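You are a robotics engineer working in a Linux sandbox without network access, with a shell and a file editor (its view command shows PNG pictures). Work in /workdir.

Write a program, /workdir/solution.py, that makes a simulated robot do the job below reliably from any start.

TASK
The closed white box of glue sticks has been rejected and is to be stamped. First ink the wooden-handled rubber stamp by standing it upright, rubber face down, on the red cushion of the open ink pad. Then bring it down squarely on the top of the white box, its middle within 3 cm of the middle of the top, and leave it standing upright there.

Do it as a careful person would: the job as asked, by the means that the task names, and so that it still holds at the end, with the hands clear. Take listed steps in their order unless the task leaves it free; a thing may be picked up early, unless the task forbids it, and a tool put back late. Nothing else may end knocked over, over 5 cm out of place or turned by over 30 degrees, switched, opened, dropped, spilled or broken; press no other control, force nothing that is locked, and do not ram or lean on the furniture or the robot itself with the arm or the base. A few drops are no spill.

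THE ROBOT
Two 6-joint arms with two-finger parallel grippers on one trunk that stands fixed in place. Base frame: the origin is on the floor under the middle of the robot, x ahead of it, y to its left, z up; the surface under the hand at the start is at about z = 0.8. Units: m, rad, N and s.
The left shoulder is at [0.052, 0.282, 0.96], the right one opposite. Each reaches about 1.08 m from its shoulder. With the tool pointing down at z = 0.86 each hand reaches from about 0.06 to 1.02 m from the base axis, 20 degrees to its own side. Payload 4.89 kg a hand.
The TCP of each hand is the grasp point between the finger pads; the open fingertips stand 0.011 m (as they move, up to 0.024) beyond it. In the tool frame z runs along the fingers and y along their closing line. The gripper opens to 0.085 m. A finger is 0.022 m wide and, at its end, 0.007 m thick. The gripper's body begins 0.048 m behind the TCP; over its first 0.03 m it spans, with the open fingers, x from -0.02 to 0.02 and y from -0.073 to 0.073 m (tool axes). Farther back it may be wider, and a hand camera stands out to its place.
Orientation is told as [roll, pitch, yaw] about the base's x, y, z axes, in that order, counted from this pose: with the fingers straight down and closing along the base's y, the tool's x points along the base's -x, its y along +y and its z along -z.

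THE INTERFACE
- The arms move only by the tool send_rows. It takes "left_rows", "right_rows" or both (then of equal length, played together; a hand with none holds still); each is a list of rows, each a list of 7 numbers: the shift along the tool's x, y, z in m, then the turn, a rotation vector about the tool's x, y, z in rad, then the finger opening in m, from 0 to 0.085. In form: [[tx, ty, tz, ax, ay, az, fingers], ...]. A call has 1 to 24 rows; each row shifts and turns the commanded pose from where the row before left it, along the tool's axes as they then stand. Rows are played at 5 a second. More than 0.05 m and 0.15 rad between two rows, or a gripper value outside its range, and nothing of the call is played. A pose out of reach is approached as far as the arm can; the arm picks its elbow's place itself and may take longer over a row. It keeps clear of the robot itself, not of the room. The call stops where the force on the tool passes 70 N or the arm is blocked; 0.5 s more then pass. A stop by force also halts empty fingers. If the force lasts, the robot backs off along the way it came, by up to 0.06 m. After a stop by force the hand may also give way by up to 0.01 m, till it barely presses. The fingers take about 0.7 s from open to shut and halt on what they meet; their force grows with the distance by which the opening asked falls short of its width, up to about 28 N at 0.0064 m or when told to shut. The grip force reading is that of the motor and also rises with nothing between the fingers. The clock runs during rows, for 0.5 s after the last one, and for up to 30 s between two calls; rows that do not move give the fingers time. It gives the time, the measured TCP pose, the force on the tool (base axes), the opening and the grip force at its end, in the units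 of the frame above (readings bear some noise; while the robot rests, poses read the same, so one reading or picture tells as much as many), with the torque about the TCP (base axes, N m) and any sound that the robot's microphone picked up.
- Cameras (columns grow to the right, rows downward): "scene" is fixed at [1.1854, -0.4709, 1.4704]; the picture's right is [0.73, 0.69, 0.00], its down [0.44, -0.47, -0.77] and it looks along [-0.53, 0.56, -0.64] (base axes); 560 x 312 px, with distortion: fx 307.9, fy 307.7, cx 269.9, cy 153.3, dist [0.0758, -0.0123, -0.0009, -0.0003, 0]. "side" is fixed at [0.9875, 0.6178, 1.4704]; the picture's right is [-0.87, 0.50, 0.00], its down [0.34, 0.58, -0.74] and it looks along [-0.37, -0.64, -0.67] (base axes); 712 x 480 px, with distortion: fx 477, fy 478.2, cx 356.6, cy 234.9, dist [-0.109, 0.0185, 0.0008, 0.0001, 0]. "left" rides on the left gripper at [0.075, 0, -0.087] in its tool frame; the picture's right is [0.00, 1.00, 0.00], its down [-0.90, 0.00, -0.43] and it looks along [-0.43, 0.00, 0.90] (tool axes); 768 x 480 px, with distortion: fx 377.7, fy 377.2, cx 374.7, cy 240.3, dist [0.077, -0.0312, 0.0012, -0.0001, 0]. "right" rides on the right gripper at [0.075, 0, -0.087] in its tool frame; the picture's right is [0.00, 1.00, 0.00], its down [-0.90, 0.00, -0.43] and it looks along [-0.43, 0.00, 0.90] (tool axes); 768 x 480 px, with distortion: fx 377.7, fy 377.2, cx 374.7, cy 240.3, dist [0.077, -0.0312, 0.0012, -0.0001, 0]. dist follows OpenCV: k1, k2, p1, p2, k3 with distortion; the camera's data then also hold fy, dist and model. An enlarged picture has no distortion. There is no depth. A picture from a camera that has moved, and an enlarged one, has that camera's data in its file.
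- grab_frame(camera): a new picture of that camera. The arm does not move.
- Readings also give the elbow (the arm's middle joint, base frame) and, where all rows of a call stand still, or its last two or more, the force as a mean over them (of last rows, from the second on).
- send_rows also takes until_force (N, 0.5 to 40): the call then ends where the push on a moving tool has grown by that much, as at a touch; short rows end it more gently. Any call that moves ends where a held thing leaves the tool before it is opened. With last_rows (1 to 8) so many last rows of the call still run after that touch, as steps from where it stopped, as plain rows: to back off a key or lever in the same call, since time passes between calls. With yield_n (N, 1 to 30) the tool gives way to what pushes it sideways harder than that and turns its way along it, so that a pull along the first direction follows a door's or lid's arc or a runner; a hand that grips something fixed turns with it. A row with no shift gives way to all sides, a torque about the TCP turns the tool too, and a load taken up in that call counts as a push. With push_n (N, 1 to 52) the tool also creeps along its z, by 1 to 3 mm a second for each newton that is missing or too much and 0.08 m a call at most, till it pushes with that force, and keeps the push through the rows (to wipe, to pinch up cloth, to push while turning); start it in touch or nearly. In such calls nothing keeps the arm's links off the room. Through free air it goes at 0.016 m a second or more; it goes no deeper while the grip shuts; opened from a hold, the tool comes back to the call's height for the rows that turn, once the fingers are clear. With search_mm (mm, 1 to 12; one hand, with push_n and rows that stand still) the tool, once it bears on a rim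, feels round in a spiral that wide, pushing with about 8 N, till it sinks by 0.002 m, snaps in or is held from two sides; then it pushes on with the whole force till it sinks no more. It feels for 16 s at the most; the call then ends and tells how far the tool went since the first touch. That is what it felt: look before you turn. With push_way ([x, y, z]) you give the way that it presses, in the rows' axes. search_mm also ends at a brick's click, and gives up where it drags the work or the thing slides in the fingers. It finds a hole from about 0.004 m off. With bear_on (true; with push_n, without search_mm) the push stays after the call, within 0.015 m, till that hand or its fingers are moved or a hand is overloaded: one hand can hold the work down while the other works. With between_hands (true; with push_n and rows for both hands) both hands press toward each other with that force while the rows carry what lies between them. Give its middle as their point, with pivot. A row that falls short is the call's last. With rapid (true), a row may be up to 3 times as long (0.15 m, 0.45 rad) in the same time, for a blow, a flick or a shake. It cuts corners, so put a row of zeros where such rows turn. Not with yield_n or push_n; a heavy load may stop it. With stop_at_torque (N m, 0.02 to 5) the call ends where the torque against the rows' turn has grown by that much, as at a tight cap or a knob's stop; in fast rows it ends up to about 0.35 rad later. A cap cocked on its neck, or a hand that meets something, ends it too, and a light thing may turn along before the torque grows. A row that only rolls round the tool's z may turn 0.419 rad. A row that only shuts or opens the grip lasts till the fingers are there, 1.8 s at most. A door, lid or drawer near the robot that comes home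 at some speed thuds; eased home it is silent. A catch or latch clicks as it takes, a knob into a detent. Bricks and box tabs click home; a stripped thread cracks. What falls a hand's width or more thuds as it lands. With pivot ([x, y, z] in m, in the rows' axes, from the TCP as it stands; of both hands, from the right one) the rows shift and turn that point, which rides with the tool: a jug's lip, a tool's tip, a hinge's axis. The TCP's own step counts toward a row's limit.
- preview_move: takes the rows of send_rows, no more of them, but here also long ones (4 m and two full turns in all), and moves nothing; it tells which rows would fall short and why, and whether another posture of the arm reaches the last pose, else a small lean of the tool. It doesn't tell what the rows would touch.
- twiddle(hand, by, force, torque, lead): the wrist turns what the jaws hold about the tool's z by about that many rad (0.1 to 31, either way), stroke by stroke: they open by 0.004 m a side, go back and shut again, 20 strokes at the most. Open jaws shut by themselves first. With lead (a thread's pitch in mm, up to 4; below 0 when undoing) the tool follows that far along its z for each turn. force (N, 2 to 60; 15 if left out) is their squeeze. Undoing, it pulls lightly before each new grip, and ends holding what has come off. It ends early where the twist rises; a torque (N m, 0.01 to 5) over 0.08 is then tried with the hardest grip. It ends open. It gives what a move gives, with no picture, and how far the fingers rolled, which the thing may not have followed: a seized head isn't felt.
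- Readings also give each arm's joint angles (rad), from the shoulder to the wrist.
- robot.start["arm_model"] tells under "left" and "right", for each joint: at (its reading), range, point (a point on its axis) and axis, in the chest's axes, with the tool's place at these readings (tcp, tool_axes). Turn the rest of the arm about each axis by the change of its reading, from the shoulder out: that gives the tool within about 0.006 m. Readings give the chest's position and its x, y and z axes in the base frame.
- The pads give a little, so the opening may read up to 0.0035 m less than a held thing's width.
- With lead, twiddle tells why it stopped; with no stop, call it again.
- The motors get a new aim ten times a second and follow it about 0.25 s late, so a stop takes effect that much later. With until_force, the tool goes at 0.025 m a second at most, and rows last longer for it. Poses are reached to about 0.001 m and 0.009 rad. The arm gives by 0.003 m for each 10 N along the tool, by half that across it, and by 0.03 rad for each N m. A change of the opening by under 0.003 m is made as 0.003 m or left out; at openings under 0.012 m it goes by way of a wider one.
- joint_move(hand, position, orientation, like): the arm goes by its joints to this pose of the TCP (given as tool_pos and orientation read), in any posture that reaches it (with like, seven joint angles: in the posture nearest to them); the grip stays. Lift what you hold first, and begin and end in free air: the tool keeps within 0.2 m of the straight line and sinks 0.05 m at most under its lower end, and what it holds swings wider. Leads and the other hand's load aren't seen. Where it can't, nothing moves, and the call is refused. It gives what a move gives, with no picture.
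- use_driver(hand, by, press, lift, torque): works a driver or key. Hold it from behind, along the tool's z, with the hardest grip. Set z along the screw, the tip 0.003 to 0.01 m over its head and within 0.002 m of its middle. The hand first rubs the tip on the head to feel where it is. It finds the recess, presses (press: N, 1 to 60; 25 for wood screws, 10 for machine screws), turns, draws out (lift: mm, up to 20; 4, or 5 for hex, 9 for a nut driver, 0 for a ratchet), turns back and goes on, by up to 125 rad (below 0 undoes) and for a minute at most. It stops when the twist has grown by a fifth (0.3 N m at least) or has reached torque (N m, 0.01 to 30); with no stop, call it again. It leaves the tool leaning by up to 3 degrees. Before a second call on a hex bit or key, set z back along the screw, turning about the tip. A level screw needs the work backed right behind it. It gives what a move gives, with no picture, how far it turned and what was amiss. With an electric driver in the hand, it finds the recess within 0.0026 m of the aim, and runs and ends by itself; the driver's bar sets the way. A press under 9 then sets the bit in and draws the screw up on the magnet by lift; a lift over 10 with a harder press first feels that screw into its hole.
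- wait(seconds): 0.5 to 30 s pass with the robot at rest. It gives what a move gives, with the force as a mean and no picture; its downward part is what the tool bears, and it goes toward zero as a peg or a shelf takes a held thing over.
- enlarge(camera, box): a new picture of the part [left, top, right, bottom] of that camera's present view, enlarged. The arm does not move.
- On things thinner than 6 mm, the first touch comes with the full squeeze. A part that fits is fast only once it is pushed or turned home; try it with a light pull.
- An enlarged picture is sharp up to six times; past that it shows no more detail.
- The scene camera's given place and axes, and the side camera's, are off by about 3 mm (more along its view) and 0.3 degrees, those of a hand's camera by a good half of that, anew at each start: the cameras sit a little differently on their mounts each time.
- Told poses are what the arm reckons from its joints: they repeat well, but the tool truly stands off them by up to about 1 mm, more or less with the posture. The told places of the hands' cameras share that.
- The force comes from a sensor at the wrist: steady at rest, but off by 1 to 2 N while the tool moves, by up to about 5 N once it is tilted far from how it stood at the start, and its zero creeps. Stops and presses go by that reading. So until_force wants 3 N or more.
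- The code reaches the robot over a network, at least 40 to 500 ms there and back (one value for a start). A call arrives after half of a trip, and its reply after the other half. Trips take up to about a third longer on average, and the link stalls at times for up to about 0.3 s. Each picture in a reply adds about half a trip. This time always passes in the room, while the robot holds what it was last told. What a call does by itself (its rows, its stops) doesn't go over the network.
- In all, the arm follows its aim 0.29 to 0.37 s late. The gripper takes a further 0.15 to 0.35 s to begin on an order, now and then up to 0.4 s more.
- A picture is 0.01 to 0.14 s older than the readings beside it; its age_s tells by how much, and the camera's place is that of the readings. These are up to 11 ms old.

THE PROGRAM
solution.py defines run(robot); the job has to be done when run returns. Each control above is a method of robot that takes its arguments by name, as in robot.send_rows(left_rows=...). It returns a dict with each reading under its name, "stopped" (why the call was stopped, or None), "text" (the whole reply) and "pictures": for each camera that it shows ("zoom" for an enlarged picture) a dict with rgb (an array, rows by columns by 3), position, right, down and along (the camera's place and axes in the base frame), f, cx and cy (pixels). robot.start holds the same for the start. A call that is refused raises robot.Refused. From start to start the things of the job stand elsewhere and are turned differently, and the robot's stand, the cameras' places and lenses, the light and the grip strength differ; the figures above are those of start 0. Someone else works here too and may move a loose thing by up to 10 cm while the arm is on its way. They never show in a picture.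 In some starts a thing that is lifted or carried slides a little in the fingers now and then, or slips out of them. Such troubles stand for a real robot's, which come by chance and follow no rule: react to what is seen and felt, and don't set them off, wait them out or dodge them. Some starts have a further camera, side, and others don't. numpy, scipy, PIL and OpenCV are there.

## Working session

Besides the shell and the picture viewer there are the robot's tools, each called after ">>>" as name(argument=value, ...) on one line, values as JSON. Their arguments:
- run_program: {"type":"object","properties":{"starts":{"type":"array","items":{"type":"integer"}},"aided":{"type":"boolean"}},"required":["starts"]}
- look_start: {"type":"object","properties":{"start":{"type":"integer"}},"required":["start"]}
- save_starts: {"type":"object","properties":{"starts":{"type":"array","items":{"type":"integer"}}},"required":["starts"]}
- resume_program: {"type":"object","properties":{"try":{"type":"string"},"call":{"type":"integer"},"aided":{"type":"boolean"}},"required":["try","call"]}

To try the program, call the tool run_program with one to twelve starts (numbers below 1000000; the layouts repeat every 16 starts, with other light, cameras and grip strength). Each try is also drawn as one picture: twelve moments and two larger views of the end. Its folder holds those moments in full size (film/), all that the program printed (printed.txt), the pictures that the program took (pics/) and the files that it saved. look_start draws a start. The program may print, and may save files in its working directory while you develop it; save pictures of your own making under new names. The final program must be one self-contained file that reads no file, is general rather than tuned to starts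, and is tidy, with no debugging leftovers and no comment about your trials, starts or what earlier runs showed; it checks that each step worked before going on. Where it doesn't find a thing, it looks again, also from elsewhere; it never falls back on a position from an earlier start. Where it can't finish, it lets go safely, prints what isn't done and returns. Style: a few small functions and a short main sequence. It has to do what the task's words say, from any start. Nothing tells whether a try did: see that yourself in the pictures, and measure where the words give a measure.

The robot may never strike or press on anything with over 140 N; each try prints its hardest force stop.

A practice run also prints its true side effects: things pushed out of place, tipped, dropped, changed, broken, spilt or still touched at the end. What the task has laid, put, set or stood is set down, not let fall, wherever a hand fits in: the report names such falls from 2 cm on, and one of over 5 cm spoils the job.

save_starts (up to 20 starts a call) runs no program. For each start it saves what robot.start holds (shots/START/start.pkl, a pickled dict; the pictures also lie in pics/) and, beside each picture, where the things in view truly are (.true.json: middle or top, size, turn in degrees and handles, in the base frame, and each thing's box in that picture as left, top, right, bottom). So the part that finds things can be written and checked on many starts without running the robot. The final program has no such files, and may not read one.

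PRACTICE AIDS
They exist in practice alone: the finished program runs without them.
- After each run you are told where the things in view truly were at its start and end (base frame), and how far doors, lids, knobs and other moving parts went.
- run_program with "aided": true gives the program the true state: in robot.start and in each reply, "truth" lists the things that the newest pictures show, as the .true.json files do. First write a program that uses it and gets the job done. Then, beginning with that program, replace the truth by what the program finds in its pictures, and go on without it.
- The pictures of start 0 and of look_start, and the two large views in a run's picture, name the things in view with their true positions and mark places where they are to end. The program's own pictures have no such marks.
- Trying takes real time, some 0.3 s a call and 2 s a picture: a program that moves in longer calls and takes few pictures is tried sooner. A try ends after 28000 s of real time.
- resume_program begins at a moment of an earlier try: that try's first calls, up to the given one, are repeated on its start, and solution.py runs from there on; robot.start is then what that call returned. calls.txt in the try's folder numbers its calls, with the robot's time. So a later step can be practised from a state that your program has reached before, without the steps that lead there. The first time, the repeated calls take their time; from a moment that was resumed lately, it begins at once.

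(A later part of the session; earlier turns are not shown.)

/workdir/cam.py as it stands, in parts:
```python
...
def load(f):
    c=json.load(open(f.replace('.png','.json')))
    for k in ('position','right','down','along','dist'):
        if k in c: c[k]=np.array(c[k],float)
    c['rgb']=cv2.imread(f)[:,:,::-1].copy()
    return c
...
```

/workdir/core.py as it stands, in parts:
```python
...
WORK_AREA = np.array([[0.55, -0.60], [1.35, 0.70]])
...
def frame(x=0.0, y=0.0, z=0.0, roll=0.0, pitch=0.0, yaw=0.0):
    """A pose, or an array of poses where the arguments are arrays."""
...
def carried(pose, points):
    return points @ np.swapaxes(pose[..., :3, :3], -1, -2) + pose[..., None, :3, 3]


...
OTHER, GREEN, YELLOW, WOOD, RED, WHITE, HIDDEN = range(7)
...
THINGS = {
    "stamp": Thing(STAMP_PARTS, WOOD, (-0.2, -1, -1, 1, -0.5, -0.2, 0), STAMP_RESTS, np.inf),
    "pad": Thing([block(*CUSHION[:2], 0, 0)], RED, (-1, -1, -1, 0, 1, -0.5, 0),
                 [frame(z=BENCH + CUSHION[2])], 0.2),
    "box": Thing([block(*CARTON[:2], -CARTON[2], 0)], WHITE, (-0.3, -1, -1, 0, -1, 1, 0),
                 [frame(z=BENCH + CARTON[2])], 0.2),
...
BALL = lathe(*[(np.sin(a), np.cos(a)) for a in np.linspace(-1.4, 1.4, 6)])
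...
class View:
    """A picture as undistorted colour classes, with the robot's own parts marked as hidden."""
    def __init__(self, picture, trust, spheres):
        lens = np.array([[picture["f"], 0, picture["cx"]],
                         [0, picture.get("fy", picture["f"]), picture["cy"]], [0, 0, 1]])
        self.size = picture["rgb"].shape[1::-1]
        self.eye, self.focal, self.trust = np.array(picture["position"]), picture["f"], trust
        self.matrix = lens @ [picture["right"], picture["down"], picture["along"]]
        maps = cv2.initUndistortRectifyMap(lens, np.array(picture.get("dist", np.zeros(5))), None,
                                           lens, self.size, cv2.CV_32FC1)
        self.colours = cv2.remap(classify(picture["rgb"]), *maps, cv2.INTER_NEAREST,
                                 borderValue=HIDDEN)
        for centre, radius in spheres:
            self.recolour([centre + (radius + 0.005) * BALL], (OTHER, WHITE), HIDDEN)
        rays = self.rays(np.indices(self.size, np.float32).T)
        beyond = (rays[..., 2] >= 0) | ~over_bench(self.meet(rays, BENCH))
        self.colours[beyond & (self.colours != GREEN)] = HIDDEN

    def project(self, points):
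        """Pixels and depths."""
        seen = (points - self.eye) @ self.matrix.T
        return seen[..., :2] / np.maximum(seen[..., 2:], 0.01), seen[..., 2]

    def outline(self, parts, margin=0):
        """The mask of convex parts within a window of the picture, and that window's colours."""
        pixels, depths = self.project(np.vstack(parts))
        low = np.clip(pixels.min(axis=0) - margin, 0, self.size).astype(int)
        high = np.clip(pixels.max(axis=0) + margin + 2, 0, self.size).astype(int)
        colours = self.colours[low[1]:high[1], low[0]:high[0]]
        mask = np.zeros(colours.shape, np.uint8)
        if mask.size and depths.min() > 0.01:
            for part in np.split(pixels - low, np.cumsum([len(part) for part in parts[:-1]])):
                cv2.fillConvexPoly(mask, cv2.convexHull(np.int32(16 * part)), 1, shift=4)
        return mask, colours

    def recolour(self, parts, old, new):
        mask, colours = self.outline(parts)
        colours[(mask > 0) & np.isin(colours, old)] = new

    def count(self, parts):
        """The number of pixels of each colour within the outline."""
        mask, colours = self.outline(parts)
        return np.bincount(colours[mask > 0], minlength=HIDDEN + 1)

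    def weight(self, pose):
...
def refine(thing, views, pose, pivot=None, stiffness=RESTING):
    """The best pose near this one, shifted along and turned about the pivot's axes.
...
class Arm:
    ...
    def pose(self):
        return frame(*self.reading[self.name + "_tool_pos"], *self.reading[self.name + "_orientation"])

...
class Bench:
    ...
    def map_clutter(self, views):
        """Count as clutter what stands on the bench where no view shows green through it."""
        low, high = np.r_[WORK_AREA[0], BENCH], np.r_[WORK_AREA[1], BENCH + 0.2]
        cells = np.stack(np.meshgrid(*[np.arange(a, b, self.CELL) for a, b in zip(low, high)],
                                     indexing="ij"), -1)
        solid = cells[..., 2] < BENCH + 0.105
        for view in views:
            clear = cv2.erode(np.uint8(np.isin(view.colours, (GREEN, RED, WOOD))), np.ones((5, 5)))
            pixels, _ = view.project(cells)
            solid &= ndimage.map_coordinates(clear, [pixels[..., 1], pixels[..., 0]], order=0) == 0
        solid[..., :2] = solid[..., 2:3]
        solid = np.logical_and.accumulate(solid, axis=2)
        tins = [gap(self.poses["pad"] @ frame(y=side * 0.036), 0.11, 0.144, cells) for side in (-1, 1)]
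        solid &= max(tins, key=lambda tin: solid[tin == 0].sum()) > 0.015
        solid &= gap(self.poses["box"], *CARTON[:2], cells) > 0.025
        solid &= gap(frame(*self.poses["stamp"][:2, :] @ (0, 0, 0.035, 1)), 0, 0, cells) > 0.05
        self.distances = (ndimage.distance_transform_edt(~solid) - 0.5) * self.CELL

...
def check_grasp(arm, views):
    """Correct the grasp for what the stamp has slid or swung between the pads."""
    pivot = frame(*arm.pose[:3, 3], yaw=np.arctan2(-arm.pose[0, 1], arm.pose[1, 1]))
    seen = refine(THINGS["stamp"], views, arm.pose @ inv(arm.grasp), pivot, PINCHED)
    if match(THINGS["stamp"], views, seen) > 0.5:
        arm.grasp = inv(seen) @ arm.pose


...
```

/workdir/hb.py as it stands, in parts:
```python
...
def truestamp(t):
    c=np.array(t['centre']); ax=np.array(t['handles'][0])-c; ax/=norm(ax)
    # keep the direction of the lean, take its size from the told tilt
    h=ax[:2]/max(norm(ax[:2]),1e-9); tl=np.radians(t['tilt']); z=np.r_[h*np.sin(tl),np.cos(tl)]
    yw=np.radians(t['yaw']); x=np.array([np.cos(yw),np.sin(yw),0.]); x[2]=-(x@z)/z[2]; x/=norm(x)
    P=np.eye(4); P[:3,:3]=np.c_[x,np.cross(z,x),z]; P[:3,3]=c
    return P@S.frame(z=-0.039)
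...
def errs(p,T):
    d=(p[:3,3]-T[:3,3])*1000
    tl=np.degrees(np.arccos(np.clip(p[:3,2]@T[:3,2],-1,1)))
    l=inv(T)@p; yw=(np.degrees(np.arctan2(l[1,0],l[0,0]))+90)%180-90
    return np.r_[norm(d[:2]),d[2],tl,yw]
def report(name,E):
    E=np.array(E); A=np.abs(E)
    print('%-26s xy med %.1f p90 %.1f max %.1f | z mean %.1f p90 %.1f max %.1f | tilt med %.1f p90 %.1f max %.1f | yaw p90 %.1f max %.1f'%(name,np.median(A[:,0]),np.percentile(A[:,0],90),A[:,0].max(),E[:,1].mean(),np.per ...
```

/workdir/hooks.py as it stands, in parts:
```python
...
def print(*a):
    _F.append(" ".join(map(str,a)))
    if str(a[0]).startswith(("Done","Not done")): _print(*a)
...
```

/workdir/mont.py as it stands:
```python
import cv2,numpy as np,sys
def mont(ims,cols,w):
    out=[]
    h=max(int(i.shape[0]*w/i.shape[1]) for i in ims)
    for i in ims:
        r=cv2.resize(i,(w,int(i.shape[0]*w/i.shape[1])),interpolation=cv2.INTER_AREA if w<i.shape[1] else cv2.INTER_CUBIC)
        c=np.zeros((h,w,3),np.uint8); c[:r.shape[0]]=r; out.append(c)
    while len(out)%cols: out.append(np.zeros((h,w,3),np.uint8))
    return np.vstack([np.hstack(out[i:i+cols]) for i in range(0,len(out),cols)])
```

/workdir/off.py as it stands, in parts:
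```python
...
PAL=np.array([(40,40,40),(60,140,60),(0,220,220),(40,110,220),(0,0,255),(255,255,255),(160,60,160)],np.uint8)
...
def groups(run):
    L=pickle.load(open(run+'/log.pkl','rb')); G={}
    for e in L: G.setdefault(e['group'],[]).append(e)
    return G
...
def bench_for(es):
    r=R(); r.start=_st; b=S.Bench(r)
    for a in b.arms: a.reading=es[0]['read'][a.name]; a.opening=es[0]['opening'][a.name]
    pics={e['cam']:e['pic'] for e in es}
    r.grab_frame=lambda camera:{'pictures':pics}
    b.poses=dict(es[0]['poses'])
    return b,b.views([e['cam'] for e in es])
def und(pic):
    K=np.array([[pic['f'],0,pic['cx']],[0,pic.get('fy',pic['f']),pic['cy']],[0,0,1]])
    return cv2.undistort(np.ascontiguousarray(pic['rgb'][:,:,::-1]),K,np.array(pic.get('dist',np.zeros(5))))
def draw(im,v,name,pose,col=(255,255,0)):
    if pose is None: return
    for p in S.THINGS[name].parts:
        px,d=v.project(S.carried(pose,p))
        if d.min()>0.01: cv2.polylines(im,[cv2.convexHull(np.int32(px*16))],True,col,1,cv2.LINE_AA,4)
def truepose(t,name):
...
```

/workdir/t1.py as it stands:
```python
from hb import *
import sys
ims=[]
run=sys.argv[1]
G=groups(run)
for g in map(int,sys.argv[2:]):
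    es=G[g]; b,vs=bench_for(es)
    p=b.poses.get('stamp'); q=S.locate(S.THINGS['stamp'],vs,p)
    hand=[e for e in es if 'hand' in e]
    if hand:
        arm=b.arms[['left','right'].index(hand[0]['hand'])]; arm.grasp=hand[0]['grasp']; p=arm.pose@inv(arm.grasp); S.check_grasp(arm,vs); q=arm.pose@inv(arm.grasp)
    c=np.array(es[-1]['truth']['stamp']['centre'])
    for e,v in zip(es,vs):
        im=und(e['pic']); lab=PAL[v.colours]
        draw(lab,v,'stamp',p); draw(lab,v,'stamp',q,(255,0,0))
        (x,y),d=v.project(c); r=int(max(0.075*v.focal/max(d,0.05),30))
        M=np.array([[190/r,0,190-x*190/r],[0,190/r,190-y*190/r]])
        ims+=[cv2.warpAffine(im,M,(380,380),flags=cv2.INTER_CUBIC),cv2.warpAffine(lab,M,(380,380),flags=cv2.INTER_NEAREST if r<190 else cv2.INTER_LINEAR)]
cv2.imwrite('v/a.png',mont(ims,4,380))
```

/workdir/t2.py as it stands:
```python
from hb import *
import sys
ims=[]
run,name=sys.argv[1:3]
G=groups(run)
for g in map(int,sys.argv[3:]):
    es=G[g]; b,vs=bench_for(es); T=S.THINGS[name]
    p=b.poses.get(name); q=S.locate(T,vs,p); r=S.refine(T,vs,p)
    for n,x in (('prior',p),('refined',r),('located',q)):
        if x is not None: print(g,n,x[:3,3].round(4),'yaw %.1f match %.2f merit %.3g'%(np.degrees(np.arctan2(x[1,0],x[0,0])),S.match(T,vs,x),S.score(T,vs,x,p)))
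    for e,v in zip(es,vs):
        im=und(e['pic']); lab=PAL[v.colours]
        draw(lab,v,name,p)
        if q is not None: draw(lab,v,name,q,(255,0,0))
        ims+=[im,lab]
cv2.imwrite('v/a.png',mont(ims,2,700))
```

View /workdir/v/a.png

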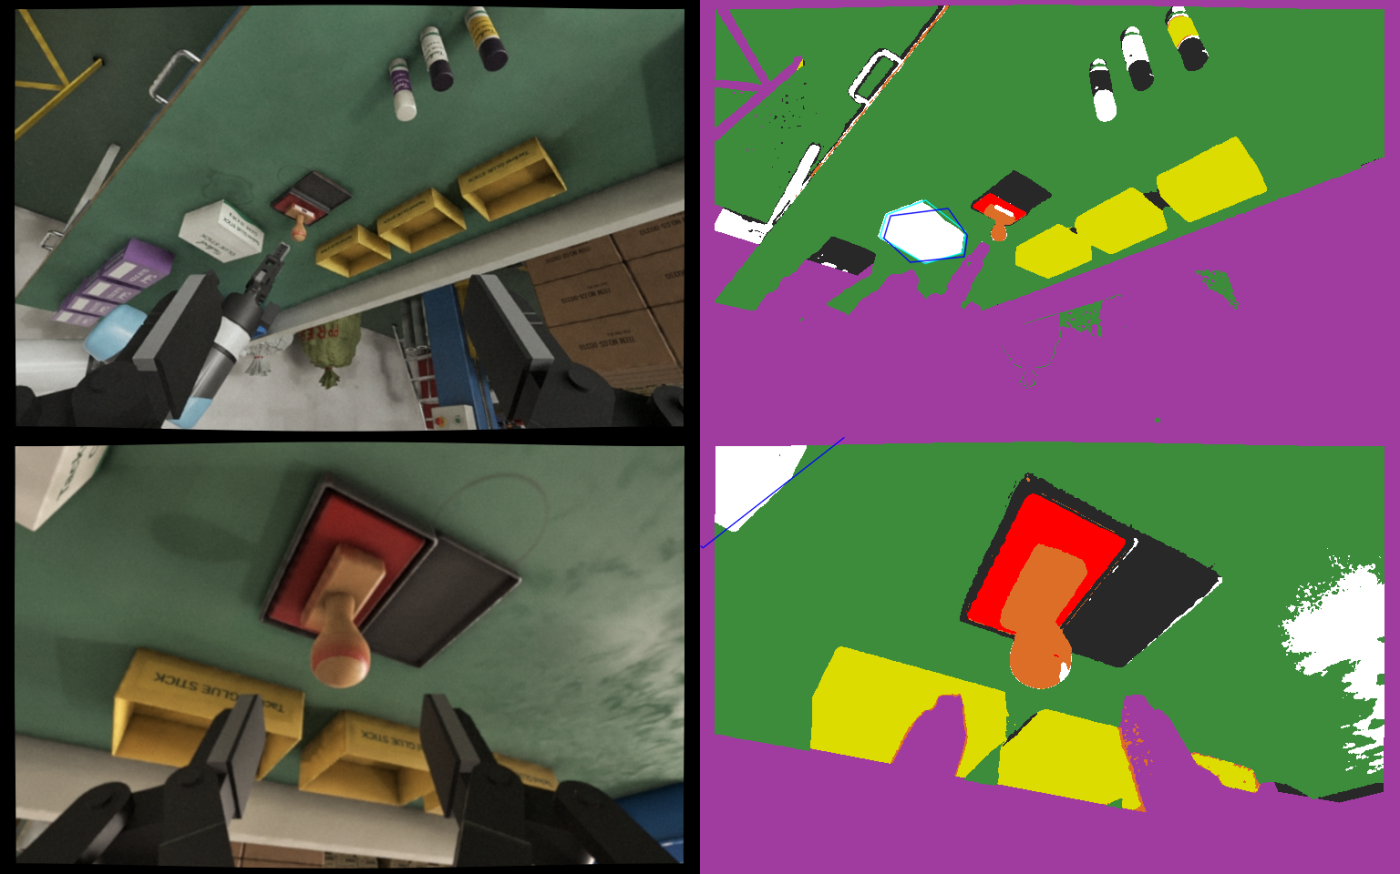

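```bash
cd /workdir && python - <<'E'
s=open('core.py').read()
def rep(a,b):
    global s
    assert s.count(a)==1,(s.count(a),a)
    s=s.replace(a,b)
rep('''        for centre, radius in spheres:
            self.recolour([centre + (radius + 0.005) * BALL], (OTHER, WHITE), HIDDEN)
''','''        for centre, radius in spheres:
            if (centre - self.eye) @ self.matrix[2] > radius + 0.015:
                self.recolour([centre + (radius + 0.005) * BALL], (OTHER, WHITE), HIDDEN)
''')
a=s.index('    def project(self, points):'); b=s.index('    def recolour(')
s=s[:a]+'''    def project(self, points):
        seen = (points - self.eye) @ self.matrix.T
        return seen[..., :2] / np.maximum(seen[..., 2:], 0.01)

    def ahead(self, part):
        """What lies before the camera of a convex part."""
        depths = (part - self.eye) @ self.matrix[2] - 0.01
        if depths.min() > 0:
            return part
        front, back = np.nonzero(np.outer(depths > 0, depths <= 0))
        shares = depths[front] / (depths[front] - depths[back])
        return np.vstack([part[front], part[front] + shares[:, None] * (part[back] - part[front])])

    def outline(self, parts, margin=0):
        """The mask of convex parts within a window of the picture, and that window's colours."""
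        parts = [self.project(part) for part in map(self.ahead, parts) if len(part)]
        pixels = np.vstack(parts or [(-1e4, -1e4)])
        low = np.clip(pixels.min(axis=0) - margin, 0, self.size).astype(int)
        high = np.clip(pixels.max(axis=0) + margin + 2, 0, self.size).astype(int)
        colours = self.colours[low[1]:high[1], low[0]:high[0]]
        mask = np.zeros(colours.shape, np.uint8)
        for part in parts if mask.size else ():
            cv2.fillConvexPoly(mask, cv2.convexHull(np.int32(16 * (part - low))), 1, shift=4)
        return mask, colours

'''+s[b:]
rep("            pixels, _ = view.project(cells)\n","            pixels = view.project(cells)\n")
open('core.py','w').write(s)
s=open('off.py').read()
rep('''        px,d=v.project(S.carried(pose,p))
        if d.min()>0.01: cv2''','''        px=v.project(v.ahead(S.carried(pose,p)))
        if len(px): cv2''')
open('off.py','w').write(s)
s=open('t1.py').read()
rep("(x,y),d=v.project(c);","(x,y),d=v.project(c),(c-v.eye)@v.matrix[2];")
open('t1.py','w').write(s)
E
python t2.py runs/010_start1615 box 9
for r in runs/010*; do echo "== $r"; grep -B8 'STEP put True' $r/dev.txt | grep HELD | cut -c1-130; done
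```

```text
9 prior [ 0.8913 -0.1989  0.86  ] yaw 164.1 match 0.92 merit 0.0289
9 refined [ 0.8882 -0.2005  0.86  ] yaw 166.2 match 0.95 merit 0.03
9 located [ 0.8882 -0.2005  0.86  ] yaw 166.2 match 0.95 merit 0.03
== runs/010_start1600
   g6 HELD  (0.8785 0.0606 0.8288 yaw 86.9 tilt 0.8) m=0.91 (0.90) ERR [ 0.2  0.1 -1.2] mm yaw -1.1 truetilt 2 
   g7 HELD  (0.8791 0.0609 0.8128 yaw 86.8 tilt 1.0) m=0.91 (0.91) ERR [ 0.8  0.5 -2.3] mm yaw -1.2 truetilt 2 
   g13 HELD  (0.8453 -0.1630 0.8751 yaw 48.8 tilt 0.2) m=0.91 (0.91) ERR [-0.8 -1.   0.1] mm yaw -1.2 truetilt 3 
   g14 HELD  (0.8453 -0.1635 0.8600 yaw 49.0 tilt 0.7) m=0.89 (0.88) ERR [-0.5 -0.  -1. ] mm yaw -1.0 truetilt 3 
== runs/010_start1602
   g6 HELD  (0.9435 0.0653 0.8288 yaw 22.9 tilt 0.0) m=0.90 (0.89) ERR [-1.5  0.4 -0.2] mm yaw -1.1 truetilt 2 
   g7 HELD  (0.9443 0.0657 0.8151 yaw 22.5 tilt 0.6) m=0.89 (0.89) ERR [-0.8 -0.6  0.1] mm yaw -1.5 truetilt 2 
   g13 HELD  (0.9572 -0.1571 0.8761 yaw -6.5 tilt 0.6) m=0.92 (0.92) ERR [-4.3  0.8  5.1] mm yaw 0.5 truetilt 4 
   g14 HELD  (0.9552 -0.1572 0.8679 yaw -6.6 tilt 2.0) m=0.90 (0.89) ERR [-6.5  0.9  6.9] mm yaw 0.4 truetilt 3 
== runs/010_start1603
   g6 HELD  (0.7359 0.0537 0.8285 yaw 148.3 tilt 0.6) m=0.96 (0.96) ERR [-1.2  1.3  1.5] mm yaw 0.3 truetilt 1 
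   g7 HELD  (0.7380 0.0525 0.8161 yaw 147.9 tilt 1.4) m=0.94 (0.94) ERR [0.1 0.8 2. ] mm yaw -0.1 truetilt 1 
   g13 HELD  (0.9105 -0.0580 0.8758 yaw 145.0 tilt 1.0) m=0.91 (0.91) ERR [-0.2  2.   2.8] mm yaw 0.0 truetilt 3 
   g14 HELD  (0.9100 -0.0571 0.8642 yaw 144.3 tilt 1.4) m=0.91 (0.91) ERR [-0.5  1.1  3.2] mm yaw -0.7 truetilt 2 
== runs/010_start1604
   g6 HELD  (0.8897 0.0980 0.8287 yaw -60.7 tilt 0.7) m=0.90 (0.89) ERR [ 2.6  1.5 -1.4] mm yaw 0.3 truetilt 2 
   g7 HELD  (0.8914 0.0982 0.8150 yaw -60.6 tilt 0.9) m=0.91 (0.89) ERR [4.  1.7 1. ] mm yaw 0.4 truetilt 2 
   g13 HELD  (0.9697 -0.1723 0.8755 yaw -119.0 tilt 0.3) m=0.93 (0.93) ERR [ 0.5 -0.2  1.5] mm yaw 1.0 truetilt 3 
   g14 HELD  (0.9693 -0.1738 0.8628 yaw -119.2 tilt 1.9) m=0.92 (0.90) ERR [ 0.4 -0.5  1.7] mm yaw 0.8 truetilt 1 
== runs/010_start1607
   g6 HELD  (0.8284 -0.0141 0.8286 yaw 71.4 tilt 0.4) m=0.95 (0.95) ERR [ 0.2 -0.  -0.4] mm yaw 3.4 truetilt 1 
   g7 HELD  (0.8297 -0.0153 0.8138 yaw 70.6 tilt 2.3) m=0.94 (0.92) ERR [ 0.6 -0.3 -0.2] mm yaw 2.6 truetilt 1 
   g13 HELD  (1.0006 -0.1172 0.8740 yaw 95.5 tilt 0.5) m=0.90 (0.88) ERR [3.5 1.1 1. ] mm yaw -0.5 truetilt 1 
   g14 HELD  (0.9999 -0.1175 0.8609 yaw 95.9 tilt 0.4) m=0.92 (0.90) ERR [2.7 0.5 0.9] mm yaw -0.1 truetilt 0 
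== runs/010_start1608
   g6 HELD  (0.7356 0.1277 0.8294 yaw -139.9 tilt 0.1) m=0.92 (0.92) ERR [-0.4 -0.2 -0.6] mm yaw 0.1 truetilt 2 
   g7 HELD  (0.7372 0.1261 0.8149 yaw -140.2 tilt 1.7) m=0.91 (0.91) ERR [ 0.5 -0.9 -0.2] mm yaw -0.2 truetilt 2 
   g13 HELD  (1.0043 -0.1565 0.8752 yaw -140.7 tilt 0.7) m=0.92 (0.91) ERR [ 2.  -0.1  1.2] mm yaw -0.7 truetilt 1 
   g14 HELD  (1.0033 -0.1568 0.8615 yaw -140.9 tilt 1.0) m=0.92 (0.92) ERR [ 1.2 -0.1  1.5] mm yaw -0.9 truetilt 1 
== runs/010_start1609
   g6 HELD  (0.8148 0.1370 0.8285 yaw 84.2 tilt 0.7) m=0.92 (0.92) ERR [ 1.4 -0.1 -1.5] mm yaw 1.2 truetilt 2 
   g7 HELD  (0.8170 0.1358 0.8130 yaw 84.2 tilt 2.2) m=0.90 (0.89) ERR [ 2.6 -0.8 -2.1] mm yaw 1.2 truetilt 2 
   g13 HELD  (0.9195 -0.1206 0.8754 yaw 79.4 tilt 0.2) m=0.92 (0.92) ERR [2.5 1.2 1.4] mm yaw -0.6 truetilt 1 
   g14 HELD  (0.9193 -0.1200 0.8611 yaw 79.1 tilt 1.3) m=0.92 (0.91) ERR [2.4 1.1 1.1] mm yaw -1.9 truetilt 0 
== runs/010_start1610
   g6 HELD  (0.9546 0.0206 0.8291 yaw 113.2 tilt 0.2) m=0.85 (0.84) ERR [-0.5 -0.3 -2.9] mm yaw -0.8 truetilt 0 
   g7 HELD  (0.9542 0.0210 0.8123 yaw 113.7 tilt 0.4) m=0.83 (0.82) ERR [-0.8 -0.3 -1.7] mm yaw -0.3 truetilt 0 
   g13 HELD  (0.9882 -0.1451 0.8744 yaw 108.7 tilt 0.2) m=0.86 (0.86) ERR [-1.  -1.  -2.6] mm yaw -2.3 truetilt 3 
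   g14 HELD  (0.9878 -0.1457 0.8581 yaw 108.8 tilt 1.1) m=0.85 (0.84) ERR [-1.6 -1.1 -2.9] mm yaw -2.2 truetilt 2 
== runs/010_start1612
   g6 HELD  (1.0823 0.1864 0.8281 yaw -72.3 tilt 0.4) m=0.84 (0.83) ERR [1.4 0.1 0.1] mm yaw 0.7 truetilt 0 
   g7 HELD  (1.0838 0.1860 0.8151 yaw -71.1 tilt 1.2) m=0.82 (0.79) ERR [ 3.5 -0.8  1.1] mm yaw 1.9 truetilt 0 
   g13 HELD  (0.9486 -0.1355 0.8752 yaw -102.4 tilt 0.6) m=0.84 (0.84) ERR [ 4.  -2.6  0.2] mm yaw 3.6 truetilt 4 
   g14 HELD  (0.9474 -0.1351 0.8617 yaw -102.7 tilt 1.3) m=0.84 (0.84) ERR [ 4.1 -2.5  0.7] mm yaw 3.3 truetilt 3 
== runs/010_start1613
   g6 HELD  (0.7863 0.2256 0.8289 yaw 15.4 tilt 0.3) m=0.93 (0.93) ERR [ 0.3 -2.6 -0.1] mm yaw -0.6 truetilt 0 
   g7 HELD  (0.7865 0.2243 0.8147 yaw 15.9 tilt 1.7) m=0.91 (0.90) ERR [ 0.5 -1.6  0.7] mm yaw -0.1 truetilt 0 
   g13 HELD  (0.9152 -0.1281 0.8753 yaw 22.0 tilt 0.3) m=0.93 (0.93) ERR [ 2.   1.1 -0.7] mm yaw 0.0 truetilt 1 
   g14 HELD  (0.9144 -0.1293 0.8595 yaw 22.2 tilt 1.3) m=0.94 (0.92) ERR [ 1.1  0.5 -0.5] mm yaw 0.2 truetilt 0 
== runs/010_start1614
   g10 HELD  (0.8096 0.1764 0.8296 yaw 140.1 tilt 0.4) m=0.94 (0.93) ERR [-0.6  1.6  0.6] mm yaw 0.1 truetilt 1 
   g11 HELD  (0.8102 0.1767 0.8148 yaw 140.0 tilt 0.6) m=0.94 (0.93) ERR [-0.2  1.8 -0.2] mm yaw 0.0 truetilt 1 
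   g17 HELD  (1.0030 0.0380 0.8756 yaw 104.9 tilt 0.2) m=0.86 (0.86) ERR [ 4.  -0.9 -1.4] mm yaw 4.9 truetilt 4 
   g18 HELD  (1.0022 0.0397 0.8608 yaw 103.7 tilt 1.7) m=0.87 (0.85) ERR [ 4.4 -0.5 -0.2] mm yaw 3.7 truetilt 2 
== runs/010_start1615
   g6 HELD  (0.9634 -0.0220 0.8293 yaw 4.1 tilt 0.4) m=0.91 (0.90) ERR [-0.8 -0.8  1.3] mm yaw -0.9 truetilt 2 
   g7 HELD  (0.9629 -0.0226 0.8172 yaw 4.0 tilt 0.7) m=0.91 (0.91) ERR [-0.8 -1.2  2.2] mm yaw -1.0 truetilt 1 
   g15 HELD  (0.8909 -0.1980 0.8754 yaw -16.3 tilt 0.3) m=0.95 (0.94) ERR [-1.2 -0.1  2.3] mm yaw -0.3 truetilt 3 
   g16 HELD* (0.8881 -0.1971 0.8643 yaw -16.3 tilt 1.7) m=0.96 (0.94) ERR [-2.8  0.4  3.3] mm yaw -0.3 truetilt 2 | prior ERR [-1.
```

```bash
cd /workdir && cat > t3.py <<'E'
from hb import *
import sys
ims=[]
for a in sys.argv[1:]:
    run,g=a.split(':'); G=groups('runs/'+run); es=G[int(g)]; b,vs=bench_for(es)
    hand=[e for e in es if 'hand' in e]; i=['left','right'].index(hand[0]['hand'])
    arm=b.arms[i]; arm.grasp=hand[0]['grasp']; p=arm.pose@inv(arm.grasp); S.check_grasp(arm,vs); q=arm.pose@inv(arm.grasp)
    c=np.array(es[-1]['truth']['stamp']['centre']); e,v=es[i],vs[i]
    im=und(e['pic']); lab=PAL[v.colours]
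    draw(lab,v,'stamp',p); draw(lab,v,'stamp',q,(255,0,0)); draw(im,v,'stamp',p)
    (x,y),d=v.project(c),(c-v.eye)@v.matrix[2]; r=int(max(0.055*v.focal/max(d,0.05),30))
    M=np.array([[190/r,0,190-x*190/r],[0,190/r,190-y*190/r]])
    ims+=[cv2.warpAffine(im,M,(380,380),flags=cv2.INTER_CUBIC),cv2.warpAffine(lab,M,(380,380),flags=cv2.INTER_LINEAR)]
cv2.imwrite('v/a.png',mont(ims,4,380))
E
python t3.py 010_start1602:12 010_start1600:12 010_start1603:12 010_start1612:12 010_start1614:16 010_start1610:5
```

```text
(no output)
```

View /workdir/v/a.png

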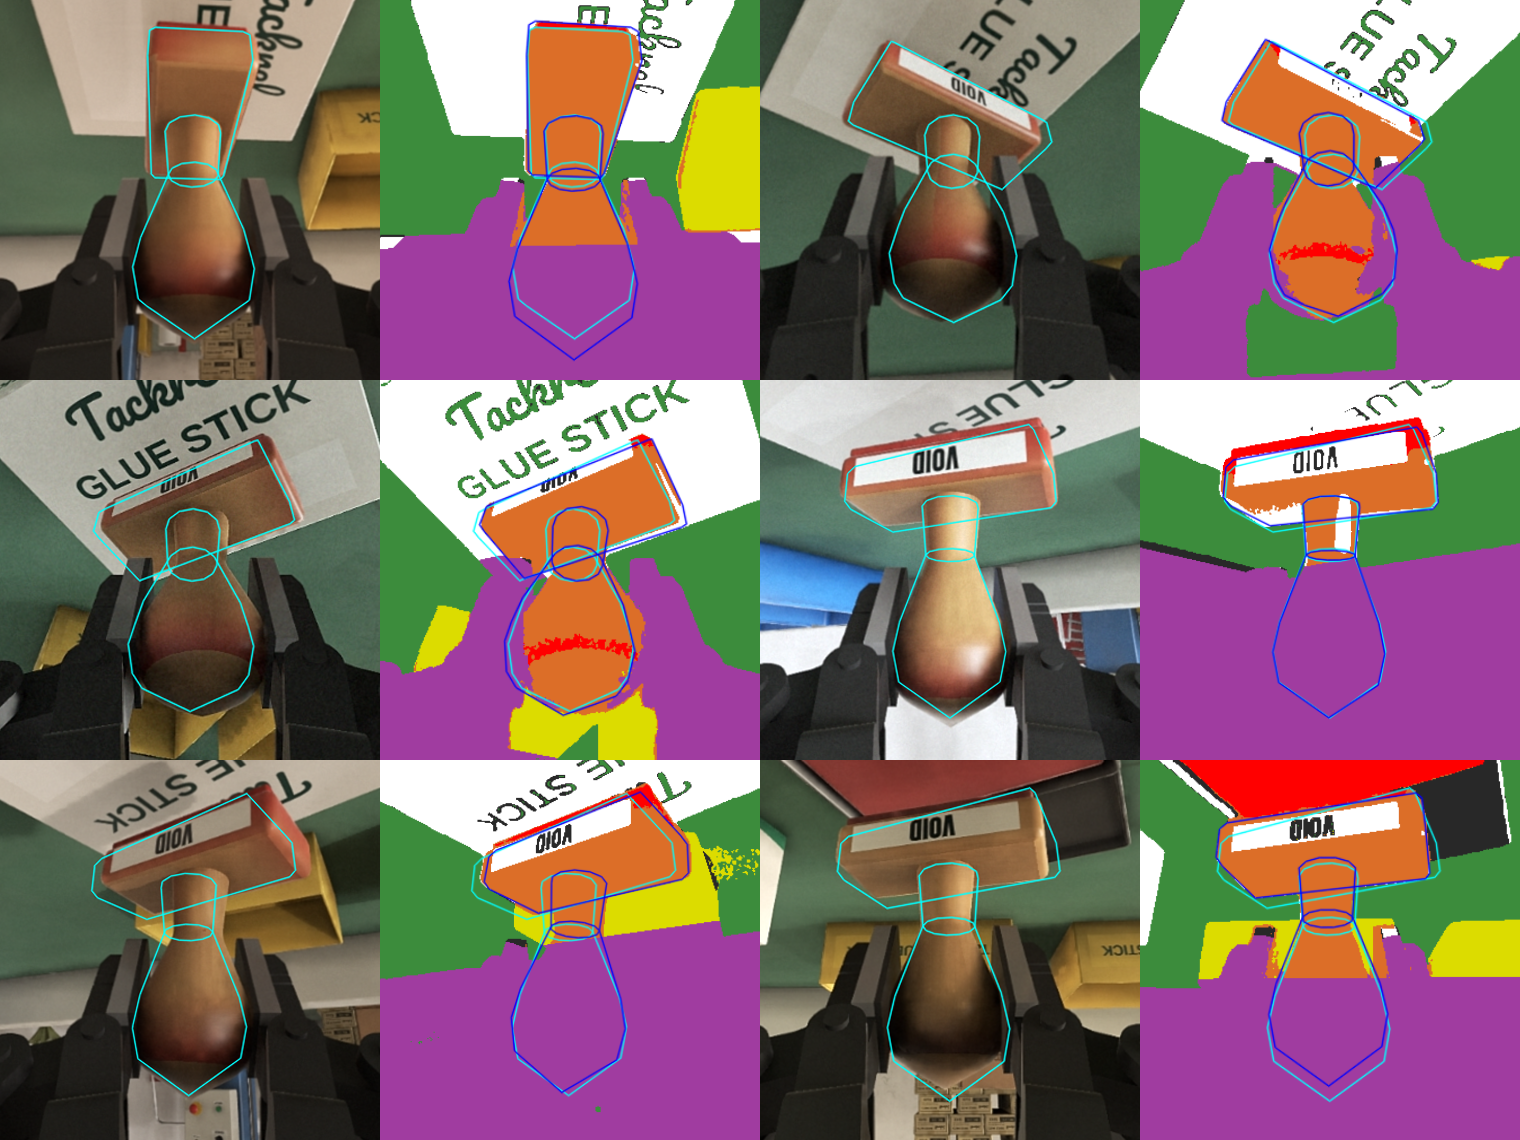

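```bash
cd /workdir && cat t8.py; ls -la *.pkl
```

```text
from hb import *
import pickle,sys
from scipy.optimize import minimize
H=pickle.load(open('held.pkl','rb'))
def model(L=0.060,W=0.027,z0=0.002,z1=0.0175,rn=0.0075):
    return [np.vstack([S.block(L-0.003,W-0.003,z0,z1),S.block(L,W,z0+0.003,z1-0.0025)]),S.lathe((0.017,rn+0.0015),(0.033,rn)),S.lathe((0.033,rn),(0.053,0.0145),(S.KNOB,0.016),(0.069,0.014),(0.078,0))]
def mkscore(parts,votes,label,views,near,W=0.028):
    votes=np.array(votes,float); extra=np.zeros(7); extra[[S.OTHER,S.WHITE]]=-votes[[S.OTHER,S.WHITE]]
    ws=[v.weight(near) for v in views]
    def sc(p):
        P=[S.carried(p,q) for q in parts]; s=0
        for v,w in zip(views,ws):
            s+=w*(v.count(P)@votes)
            if label:
                side=np.sign((v.eye-p[:3,3])@p[:3,1])
                s+=w*(v.count([S.carried(p,S.block(0.05,0,0.004,0.016)+(0,side*W/2,0))])@extra)
        return s
    return sc
def fit(h,p,parts,votes,label,lam,ways=(0,2,3,4,5),own=False,wt=(1,1,1,1,1),l1=False):
    views=[h['views'][h['i']]] if own else h['views']
    sc=mkscore(parts,votes,label,views,p)
    pv=S.frame(*(p@S.frame(z=S.KNOB))[:3,3],yaw=np.arctan2(-h['hand'][0,1],h['hand'][1,1]))
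    axes=np.diag([1,1,1,25,25,25])[list(ways)]; local=inv(pv)@p
    mv=lambda s:pv@S.frame(*s@axes)@local
    full=sum(v.weight(p)*v.count([S.carried(p,q) for q in parts]).sum() for v in views)
    step=np.zeros(len(ways))
    for size in (0.008,-0.003):
        sx=step+size*np.vstack([0*step,np.eye(len(step))])
        step=minimize(lambda s:-sc(mv(s))/full+lam*norm(s*wt,1 if l1 else 2)/0.01,step,method='Nelder-Mead',options={'initial_simplex':sx,'xatol':2e-4,'fatol':np.inf}).x
    return mv(step)
def piv(h,a):
    pv=h['hand'].copy(); pv[:3,3]=(h['prior']@S.frame(z=S.KNOB))[:3,3]
    return pv@S.frame(pitch=a)@inv(pv)@h['prior']
CASES=(('real',lambda h:h['prior']),('slid',lambda h:S.frame(z=0.010)@h['prior']),('piv+',lambda h:piv(h,0.22)),('piv-',lambda h:piv(h,-0.22)))
def test(name,cases=CASES,step=1,**k):
    for pn,f in cases: report(name+' '+pn,[errs(fit(h,f(h),**k),h['true']) for h in H[::step]])
if __name__=='__main__':
    M=model(); M2=model(0.062,0.028)
    loose=(-0.1,-1,-1,1,-0.6,-0.1,0); strict=(-0.7,-1,-1,1,-0.3,-1,0)
    mid=(-0.25,-1,-1,1,-0.4,-0.25,0)
    if sys.argv[1]=='a':
        test('loose .04 z.2',parts=M2,votes=loose,label=False,lam=0.04,wt=(1,.2,1,1,1))
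        test('loose .07 z.2',parts=M2,votes=loose,label=False,lam=0.07,wt=(1,.2,.7,.7,.7))
        test('mid .05 z.2',parts=M2,votes=mid,label=False,lam=0.05,wt=(1,.2,.8,.8,.8))
    else:
        test('strict .05 z.2',parts=M2,votes=strict,label=True,lam=0.05,wt=(1,.2,1,1,1))
        test('strict .08 z.2',parts=M2,votes=strict,label=True,lam=0.08,wt=(1,.2,.8,.8,.8))
-rw-r--r-- 1 agent agent  23310353 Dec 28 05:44 benches.pkl
-rw-r--r-- 1 agent agent 156808412 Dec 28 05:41 held.pkl
```

```bash
cd /workdir && cat > mkheld.py <<'E'
from hb import *
import pickle,glob
out=[]
for r in sorted(glob.glob('runs/010*'))+sorted(glob.glob('runs/007*'))+['runs/009_start12']:
    G=groups(r); prev=False
    for g,es in G.items():
        h=[e for e in es if 'hand' in e]
        first=bool(h) and not prev; prev=bool(h)
        if not first: continue
        i=['left','right'].index(h[0]['hand']); b,vs=bench_for(es)
        w=S.WORK_AREA.copy(); 
        ob=S.over_bench; S.over_bench=lambda p:np.ones(p.shape[:-1],bool); rz=S.View.rays; S.View.rays=lambda s,p:-np.ones(p.shape[:-1]+(3,))
        _,raw=bench_for(es); S.over_bench=ob; S.View.rays=rz
        arm=b.arms[i]
        out.append(dict(run=r,g=g,hand=arm.pose,views=vs,raw=raw,i=i,true=truestamp(es[-1]['truth']['stamp']),prior=arm.pose@inv(h[0]['grasp'])))
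pickle.dump(out,open('held.pkl','wb')); print(len(out))
E
python mkheld.py
cat > t9.py <<'E'
from hb import *
import pickle,sys
H=pickle.load(open('held.pkl','rb'))
I=np.inf
def fit(h,p,stiff,key='views',votes=None,gain=0):
    T=S.THINGS['stamp'] if votes is None else S.THINGS['stamp']._replace(votes=votes)
    a=h['hand']; pv=S.frame(*a[:3,3],yaw=np.arctan2(-a[0,1],a[1,1]))
    return S.refine(T,h[key],p,pv,stiff)
def piv(h,a):
    pv=h['hand'].copy(); pv[:3,3]=(h['prior']@S.frame(z=S.KNOB))[:3,3]
    return pv@S.frame(pitch=a)@inv(pv)@h['prior']
CASES=(('real',lambda h:h['prior']),('slid',lambda h:S.frame(z=0.010)@h['prior']),('piv+',lambda h:piv(h,0.22)),('piv-',lambda h:piv(h,-0.22)),('yaw',lambda h:h['prior']@S.frame(yaw=0.25)))
def test(name,cases=CASES,**k):
    for pn,f in cases: report(name+' '+pn,[errs(fit(h,f(h),**k),h['true']) for h in H])
if __name__=='__main__':
    if sys.argv[1]=='a':
        report('prior',[errs(h['prior'],h['true']) for h in H])
        test('now',stiff=(5,I,1,5,5,5))
        test('now raw',stiff=(5,I,1,5,5,5),key='raw')
    else:
        test('y free',stiff=(5,2,1,I,8,5))
        test('y free raw',stiff=(5,2,1,I,8,5),key='raw')
E
python t9.py a > a.txt & python t9.py b > b.txt; wait; cat a.txt b.txt
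```

```text
51
prior                      xy med 2.2 p90 4.9 max 9.8 | z mean -0.3 p90 1.0 max 3.6 | tilt med 0.4 p90 2.8 max 9.0 | yaw p90 3.1 max 9.8
now real                   xy med 1.9 p90 3.5 max 5.9 | z mean -0.1 p90 3.0 max 4.7 | tilt med 1.7 p90 3.5 max 5.7 | yaw p90 2.5 max 4.9
now slid                   xy med 2.0 p90 3.7 max 5.4 | z mean 0.1 p90 3.4 max 4.9 | tilt med 1.9 p90 4.2 max 10.2 | yaw p90 2.7 max 4.9
now piv+                   xy med 2.0 p90 3.8 max 10.0 | z mean 0.3 p90 3.9 max 5.7 | tilt med 3.0 p90 7.1 max 10.4 | yaw p90 2.2 max 5.5
now piv-                   xy med 2.3 p90 4.8 max 10.3 | z mean 0.0 p90 4.3 max 5.7 | tilt med 2.6 p90 6.2 max 10.8 | yaw p90 2.4 max 7.4
now yaw                    xy med 2.3 p90 4.0 max 6.4 | z mean 0.2 p90 3.6 max 5.2 | tilt med 2.4 p90 4.6 max 6.3 | yaw p90 10.6 max 14.5
now raw real               xy med 2.0 p90 12.1 max 17.4 | z mean 1.8 p90 6.7 max 17.6 | tilt med 1.7 p90 4.1 max 5.7 | yaw p90 3.6 max 9.1
now raw slid               xy med 2.1 p90 12.7 max 22.9 | z mean 2.7 p90 13.9 max 17.3 | tilt med 2.4 p90 5.2 max 8.5 | yaw p90 3.2 max 7.1
now raw piv+               xy med 2.5 p90 17.5 max 24.8 | z mean 2.9 p90 13.4 max 17.5 | tilt med 3.5 p90 10.8 max 12.2 | yaw p90 4.5 max 9.6
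now raw piv-               xy med 2.6 p90 10.5 max 16.7 | z mean 2.2 p90 7.6 max 17.5 | tilt med 2.4 p90 5.7 max 10.8 | yaw p90 2.9 max 8.4
now raw yaw                xy med 3.0 p90 12.5 max 18.2 | z mean 2.5 p90 10.1 max 17.2 | tilt med 2.3 p90 6.2 max 7.8 | yaw p90 14.0 max 23.4
y free real                xy med 2.1 p90 4.1 max 6.0 | z mean -0.1 p90 2.9 max 4.7 | tilt med 0.8 p90 2.9 max 8.8 | yaw p90 2.3 max 6.4
y free slid                xy med 2.0 p90 3.7 max 6.0 | z mean 0.2 p90 3.6 max 4.9 | tilt med 1.1 p90 2.9 max 8.9 | yaw p90 2.2 max 6.5
y free piv+                xy med 2.5 p90 6.0 max 10.7 | z mean 0.4 p90 4.4 max 5.7 | tilt med 3.9 p90 9.0 max 11.5 | yaw p90 2.6 max 9.1
y free piv-                xy med 3.0 p90 5.7 max 10.7 | z mean 0.4 p90 4.2 max 5.9 | tilt med 4.2 p90 7.3 max 12.7 | yaw p90 2.1 max 4.6
y free yaw                 xy med 2.1 p90 4.0 max 7.0 | z mean 0.1 p90 3.1 max 5.6 | tilt med 1.3 p90 3.3 max 9.0 | yaw p90 9.3 max 17.6
y free raw real            xy med 2.5 p90 6.3 max 16.5 | z mean 1.6 p90 4.2 max 17.3 | tilt med 1.0 p90 3.5 max 8.8 | yaw p90 4.1 max 10.5
y free raw slid            xy med 2.1 p90 12.8 max 19.8 | z mean 2.4 p90 13.7 max 17.1 | tilt med 1.2 p90 3.9 max 8.8 | yaw p90 2.9 max 9.1
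y free raw piv+            xy med 3.3 p90 19.6 max 25.6 | z mean 3.1 p90 14.1 max 18.2 | tilt med 5.2 p90 11.9 max 13.3 | yaw p90 4.9 max 11.0
y free raw piv-            xy med 3.5 p90 9.3 max 17.6 | z mean 2.5 p90 8.8 max 17.5 | tilt med 4.2 p90 7.3 max 11.9 | yaw p90 3.9 max 14.3
y free raw yaw             xy med 2.8 p90 11.9 max 19.2 | z mean 2.1 p90 8.9 max 17.5 | tilt med 1.1 p90 3.2 max 9.0 | yaw p90 14.2 max 23.7
```

```bash
cd /workdir && cat > t10.py <<'E'
from t9 import *
for h in H:
    a=h['hand']; pv=S.frame(*a[:3,3],yaw=np.arctan2(-a[0,1],a[1,1]))
    def d(p):
        rv=np.degrees(Ro.from_matrix(pv[:3,:3].T@(h['true'][:3,:3]@p[:3,:3].T)@pv[:3,:3]).as_rotvec()) if False else None
        zt=pv[:3,:3].T@h['true'][:3,2]; zp=pv[:3,:3].T@p[:3,2]
        k=pv[:3,:3].T@((h['true']@S.frame(z=.061))[:3,3]-(p@S.frame(z=.061))[:3,3])*1000
        return 'pitch %5.1f roll %5.1f knob %s'%(np.degrees(zt[0]-zp[0]),np.degrees(zt[1]-zp[1]),np.round(k,1))
    e=errs(h['prior'],h['true'])
    if e[2]>1.5 or e[0]>4: print(h['run'][5:],h['g'],d(h['prior']),'| now',d(fit(h,h['prior'],(5,I,1,5,5,5))))
E
python t10.py
```

```text
010_start1603 12 pitch   0.1 roll   0.2 knob [-4.1 -0.4  0.1] | now pitch   0.9 roll   3.8 knob [-0.4 -0.1 -2.6]
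010_start1607 12 pitch  -0.8 roll  -1.9 knob [-6.5  0.9  1.7] | now pitch  -1.0 roll   0.3 knob [-4.4  1.1 -0.9]
010_start1612 12 pitch   0.3 roll   0.0 knob [-4.8  0.1 -0.2] | now pitch  -3.5 roll   0.7 knob [-5.7  0.2 -0.4]
010_start1614 9 pitch  -0.3 roll   2.8 knob [-0.4 -0.9  0.8] | now pitch  -0.7 roll   0.9 knob [-0.6 -1.  -0.2]
010_start1614 16 pitch  -1.7 roll  -3.6 knob [-5.7 -0.8  1.1] | now pitch  -2.7 roll   1.2 knob [-5.2 -0.4  1.8]
007_start1 12 pitch  -2.7 roll   4.1 knob [-7.3 -0.   0.8] | now pitch  -3.2 roll   1.2 knob [-4.4 -0.3 -2.2]
007_start10 5 pitch   0.3 roll  -0.1 knob [ 5.6 -0.9  0.1] | now pitch   0.0 roll   0.4 knob [ 2.3 -0.9  1.3]
007_start10 12 pitch  -0.2 roll  -0.3 knob [-4.4 -0.4  0.2] | now pitch   2.7 roll  -4.3 knob [-0.8 -0.7  1.4]
007_start11 12 pitch   1.4 roll   8.8 knob [-1.7  0.2  2.5] | now pitch  -0.1 roll  -0.6 knob [-1.6 -0.7  0.3]
007_start3 12 pitch  -0.1 roll   0.1 knob [-5.   0.6 -3.6] | now pitch   1.0 roll   2.2 knob [-1.3  0.8 -2. ]
007_start3 22 pitch   0.0 roll   0.0 knob [-4.7  1.5 -0.2] | now pitch   3.6 roll   3.0 knob [ 0.7  1.8 -3.8]
007_start9 5 pitch   0.7 roll  -2.7 knob [-1.1  0.1  0.7] | now pitch   0.1 roll  -0.0 knob [-0.6  0.3 -1.2]
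007_start9 12 pitch  -0.8 roll   2.7 knob [-2.5  0.3  0.4] | now pitch  -2.3 roll   1.0 knob [-0.2  0.1 -2.7]
009_start12 21 pitch  -0.9 roll   1.7 knob [-5.6  0.5  0.9] | now pitch  -1.3 roll   1.2 knob [-5.4  0.5  0.4]
```

```bash
cd /workdir && cat > t11.py <<'E'
from t9 import *
def rol(h,a):
    pv=h['hand'].copy(); pv[:3,:3]=S.frame(yaw=np.arctan2(-pv[0,1],pv[1,1]))[:3,:3]; pv[:3,3]=(h['prior']@S.frame(z=S.KNOB))[:3,3]
    return pv@S.frame(roll=a)@inv(pv)@h['prior']
C=CASES[:4]+(('roll',lambda h:rol(h,0.14)),)
if sys.argv[1]=='a':
    test('now',C[4:],stiff=(5,I,1,5,5,5))
    test('A',C,stiff=(3,3,1,8,6,4))
    test('B',C,stiff=(2,2,1,12,6,4))
else:
    test('C',C,stiff=(2,5,1,8,8,4))
    test('D',C,stiff=(2,8,1,5,8,3))
E
python t11.py a > a.txt & python t11.py b > b.txt; wait; cat a.txt b.txt
```

```text
now roll                   xy med 2.3 p90 4.4 max 6.4 | z mean -0.1 p90 3.5 max 5.8 | tilt med 2.2 p90 5.0 max 6.8 | yaw p90 2.1 max 4.5
A real                     xy med 1.8 p90 3.3 max 5.5 | z mean -0.1 p90 3.3 max 4.7 | tilt med 1.1 p90 2.0 max 3.8 | yaw p90 2.2 max 3.3
A slid                     xy med 1.9 p90 3.7 max 6.6 | z mean 0.1 p90 3.8 max 5.8 | tilt med 1.5 p90 2.5 max 5.3 | yaw p90 1.9 max 2.6
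A piv+                     xy med 1.9 p90 4.0 max 10.3 | z mean 0.0 p90 4.0 max 6.2 | tilt med 3.7 p90 7.5 max 10.2 | yaw p90 2.2 max 3.3
A piv-                     xy med 2.6 p90 5.6 max 10.1 | z mean 0.4 p90 4.1 max 6.3 | tilt med 3.6 p90 6.2 max 10.2 | yaw p90 2.1 max 3.5
A roll                     xy med 2.1 p90 4.3 max 7.6 | z mean 0.1 p90 3.5 max 6.3 | tilt med 2.2 p90 4.0 max 7.1 | yaw p90 2.5 max 3.7
B real                     xy med 2.0 p90 3.4 max 5.6 | z mean -0.1 p90 3.6 max 5.6 | tilt med 1.0 p90 1.9 max 3.9 | yaw p90 2.2 max 3.3
B slid                     xy med 1.9 p90 3.5 max 5.6 | z mean 0.2 p90 3.8 max 5.7 | tilt med 1.4 p90 2.5 max 7.0 | yaw p90 2.2 max 5.0
B piv+                     xy med 2.3 p90 4.0 max 9.5 | z mean -0.0 p90 4.1 max 5.5 | tilt med 4.0 p90 7.9 max 10.3 | yaw p90 3.1 max 8.1
B piv-                     xy med 2.6 p90 5.4 max 10.0 | z mean 0.6 p90 4.4 max 6.2 | tilt med 3.4 p90 6.0 max 11.5 | yaw p90 2.4 max 3.3
B roll                     xy med 2.2 p90 5.0 max 8.3 | z mean 0.2 p90 4.0 max 5.1 | tilt med 2.8 p90 5.0 max 8.0 | yaw p90 3.5 max 9.2
C real                     xy med 1.9 p90 3.5 max 5.4 | z mean 0.0 p90 3.5 max 5.6 | tilt med 1.0 p90 1.7 max 3.4 | yaw p90 2.0 max 3.2
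C slid                     xy med 2.0 p90 4.0 max 6.1 | z mean 0.1 p90 3.6 max 6.1 | tilt med 1.2 p90 2.4 max 8.2 | yaw p90 2.2 max 3.6
C piv+                     xy med 2.3 p90 4.8 max 10.7 | z mean -0.0 p90 4.1 max 5.6 | tilt med 4.9 p90 9.4 max 11.1 | yaw p90 2.9 max 5.7
C piv-                     xy med 2.7 p90 5.4 max 9.9 | z mean 0.8 p90 4.8 max 7.1 | tilt med 4.6 p90 8.9 max 11.7 | yaw p90 2.1 max 3.2
C roll                     xy med 2.2 p90 4.2 max 7.1 | z mean 0.0 p90 3.7 max 5.3 | tilt med 2.2 p90 3.5 max 7.7 | yaw p90 2.7 max 7.0
D real                     xy med 1.9 p90 3.6 max 5.6 | z mean -0.1 p90 3.4 max 5.1 | tilt med 1.1 p90 2.4 max 3.7 | yaw p90 2.1 max 2.4
D slid                     xy med 2.1 p90 3.7 max 5.8 | z mean 0.1 p90 4.1 max 5.8 | tilt med 1.4 p90 2.6 max 7.0 | yaw p90 1.6 max 3.9
D piv+                     xy med 2.2 p90 5.0 max 10.9 | z mean 0.1 p90 3.9 max 6.2 | tilt med 4.9 p90 9.7 max 11.3 | yaw p90 2.8 max 5.8
D piv-                     xy med 3.3 p90 5.7 max 10.2 | z mean 0.8 p90 4.6 max 7.7 | tilt med 4.6 p90 8.8 max 11.8 | yaw p90 2.3 max 3.4
D roll                     xy med 2.0 p90 4.3 max 5.8 | z mean 0.1 p90 3.6 max 5.5 | tilt med 2.0 p90 3.5 max 6.5 | yaw p90 2.9 max 9.3
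```

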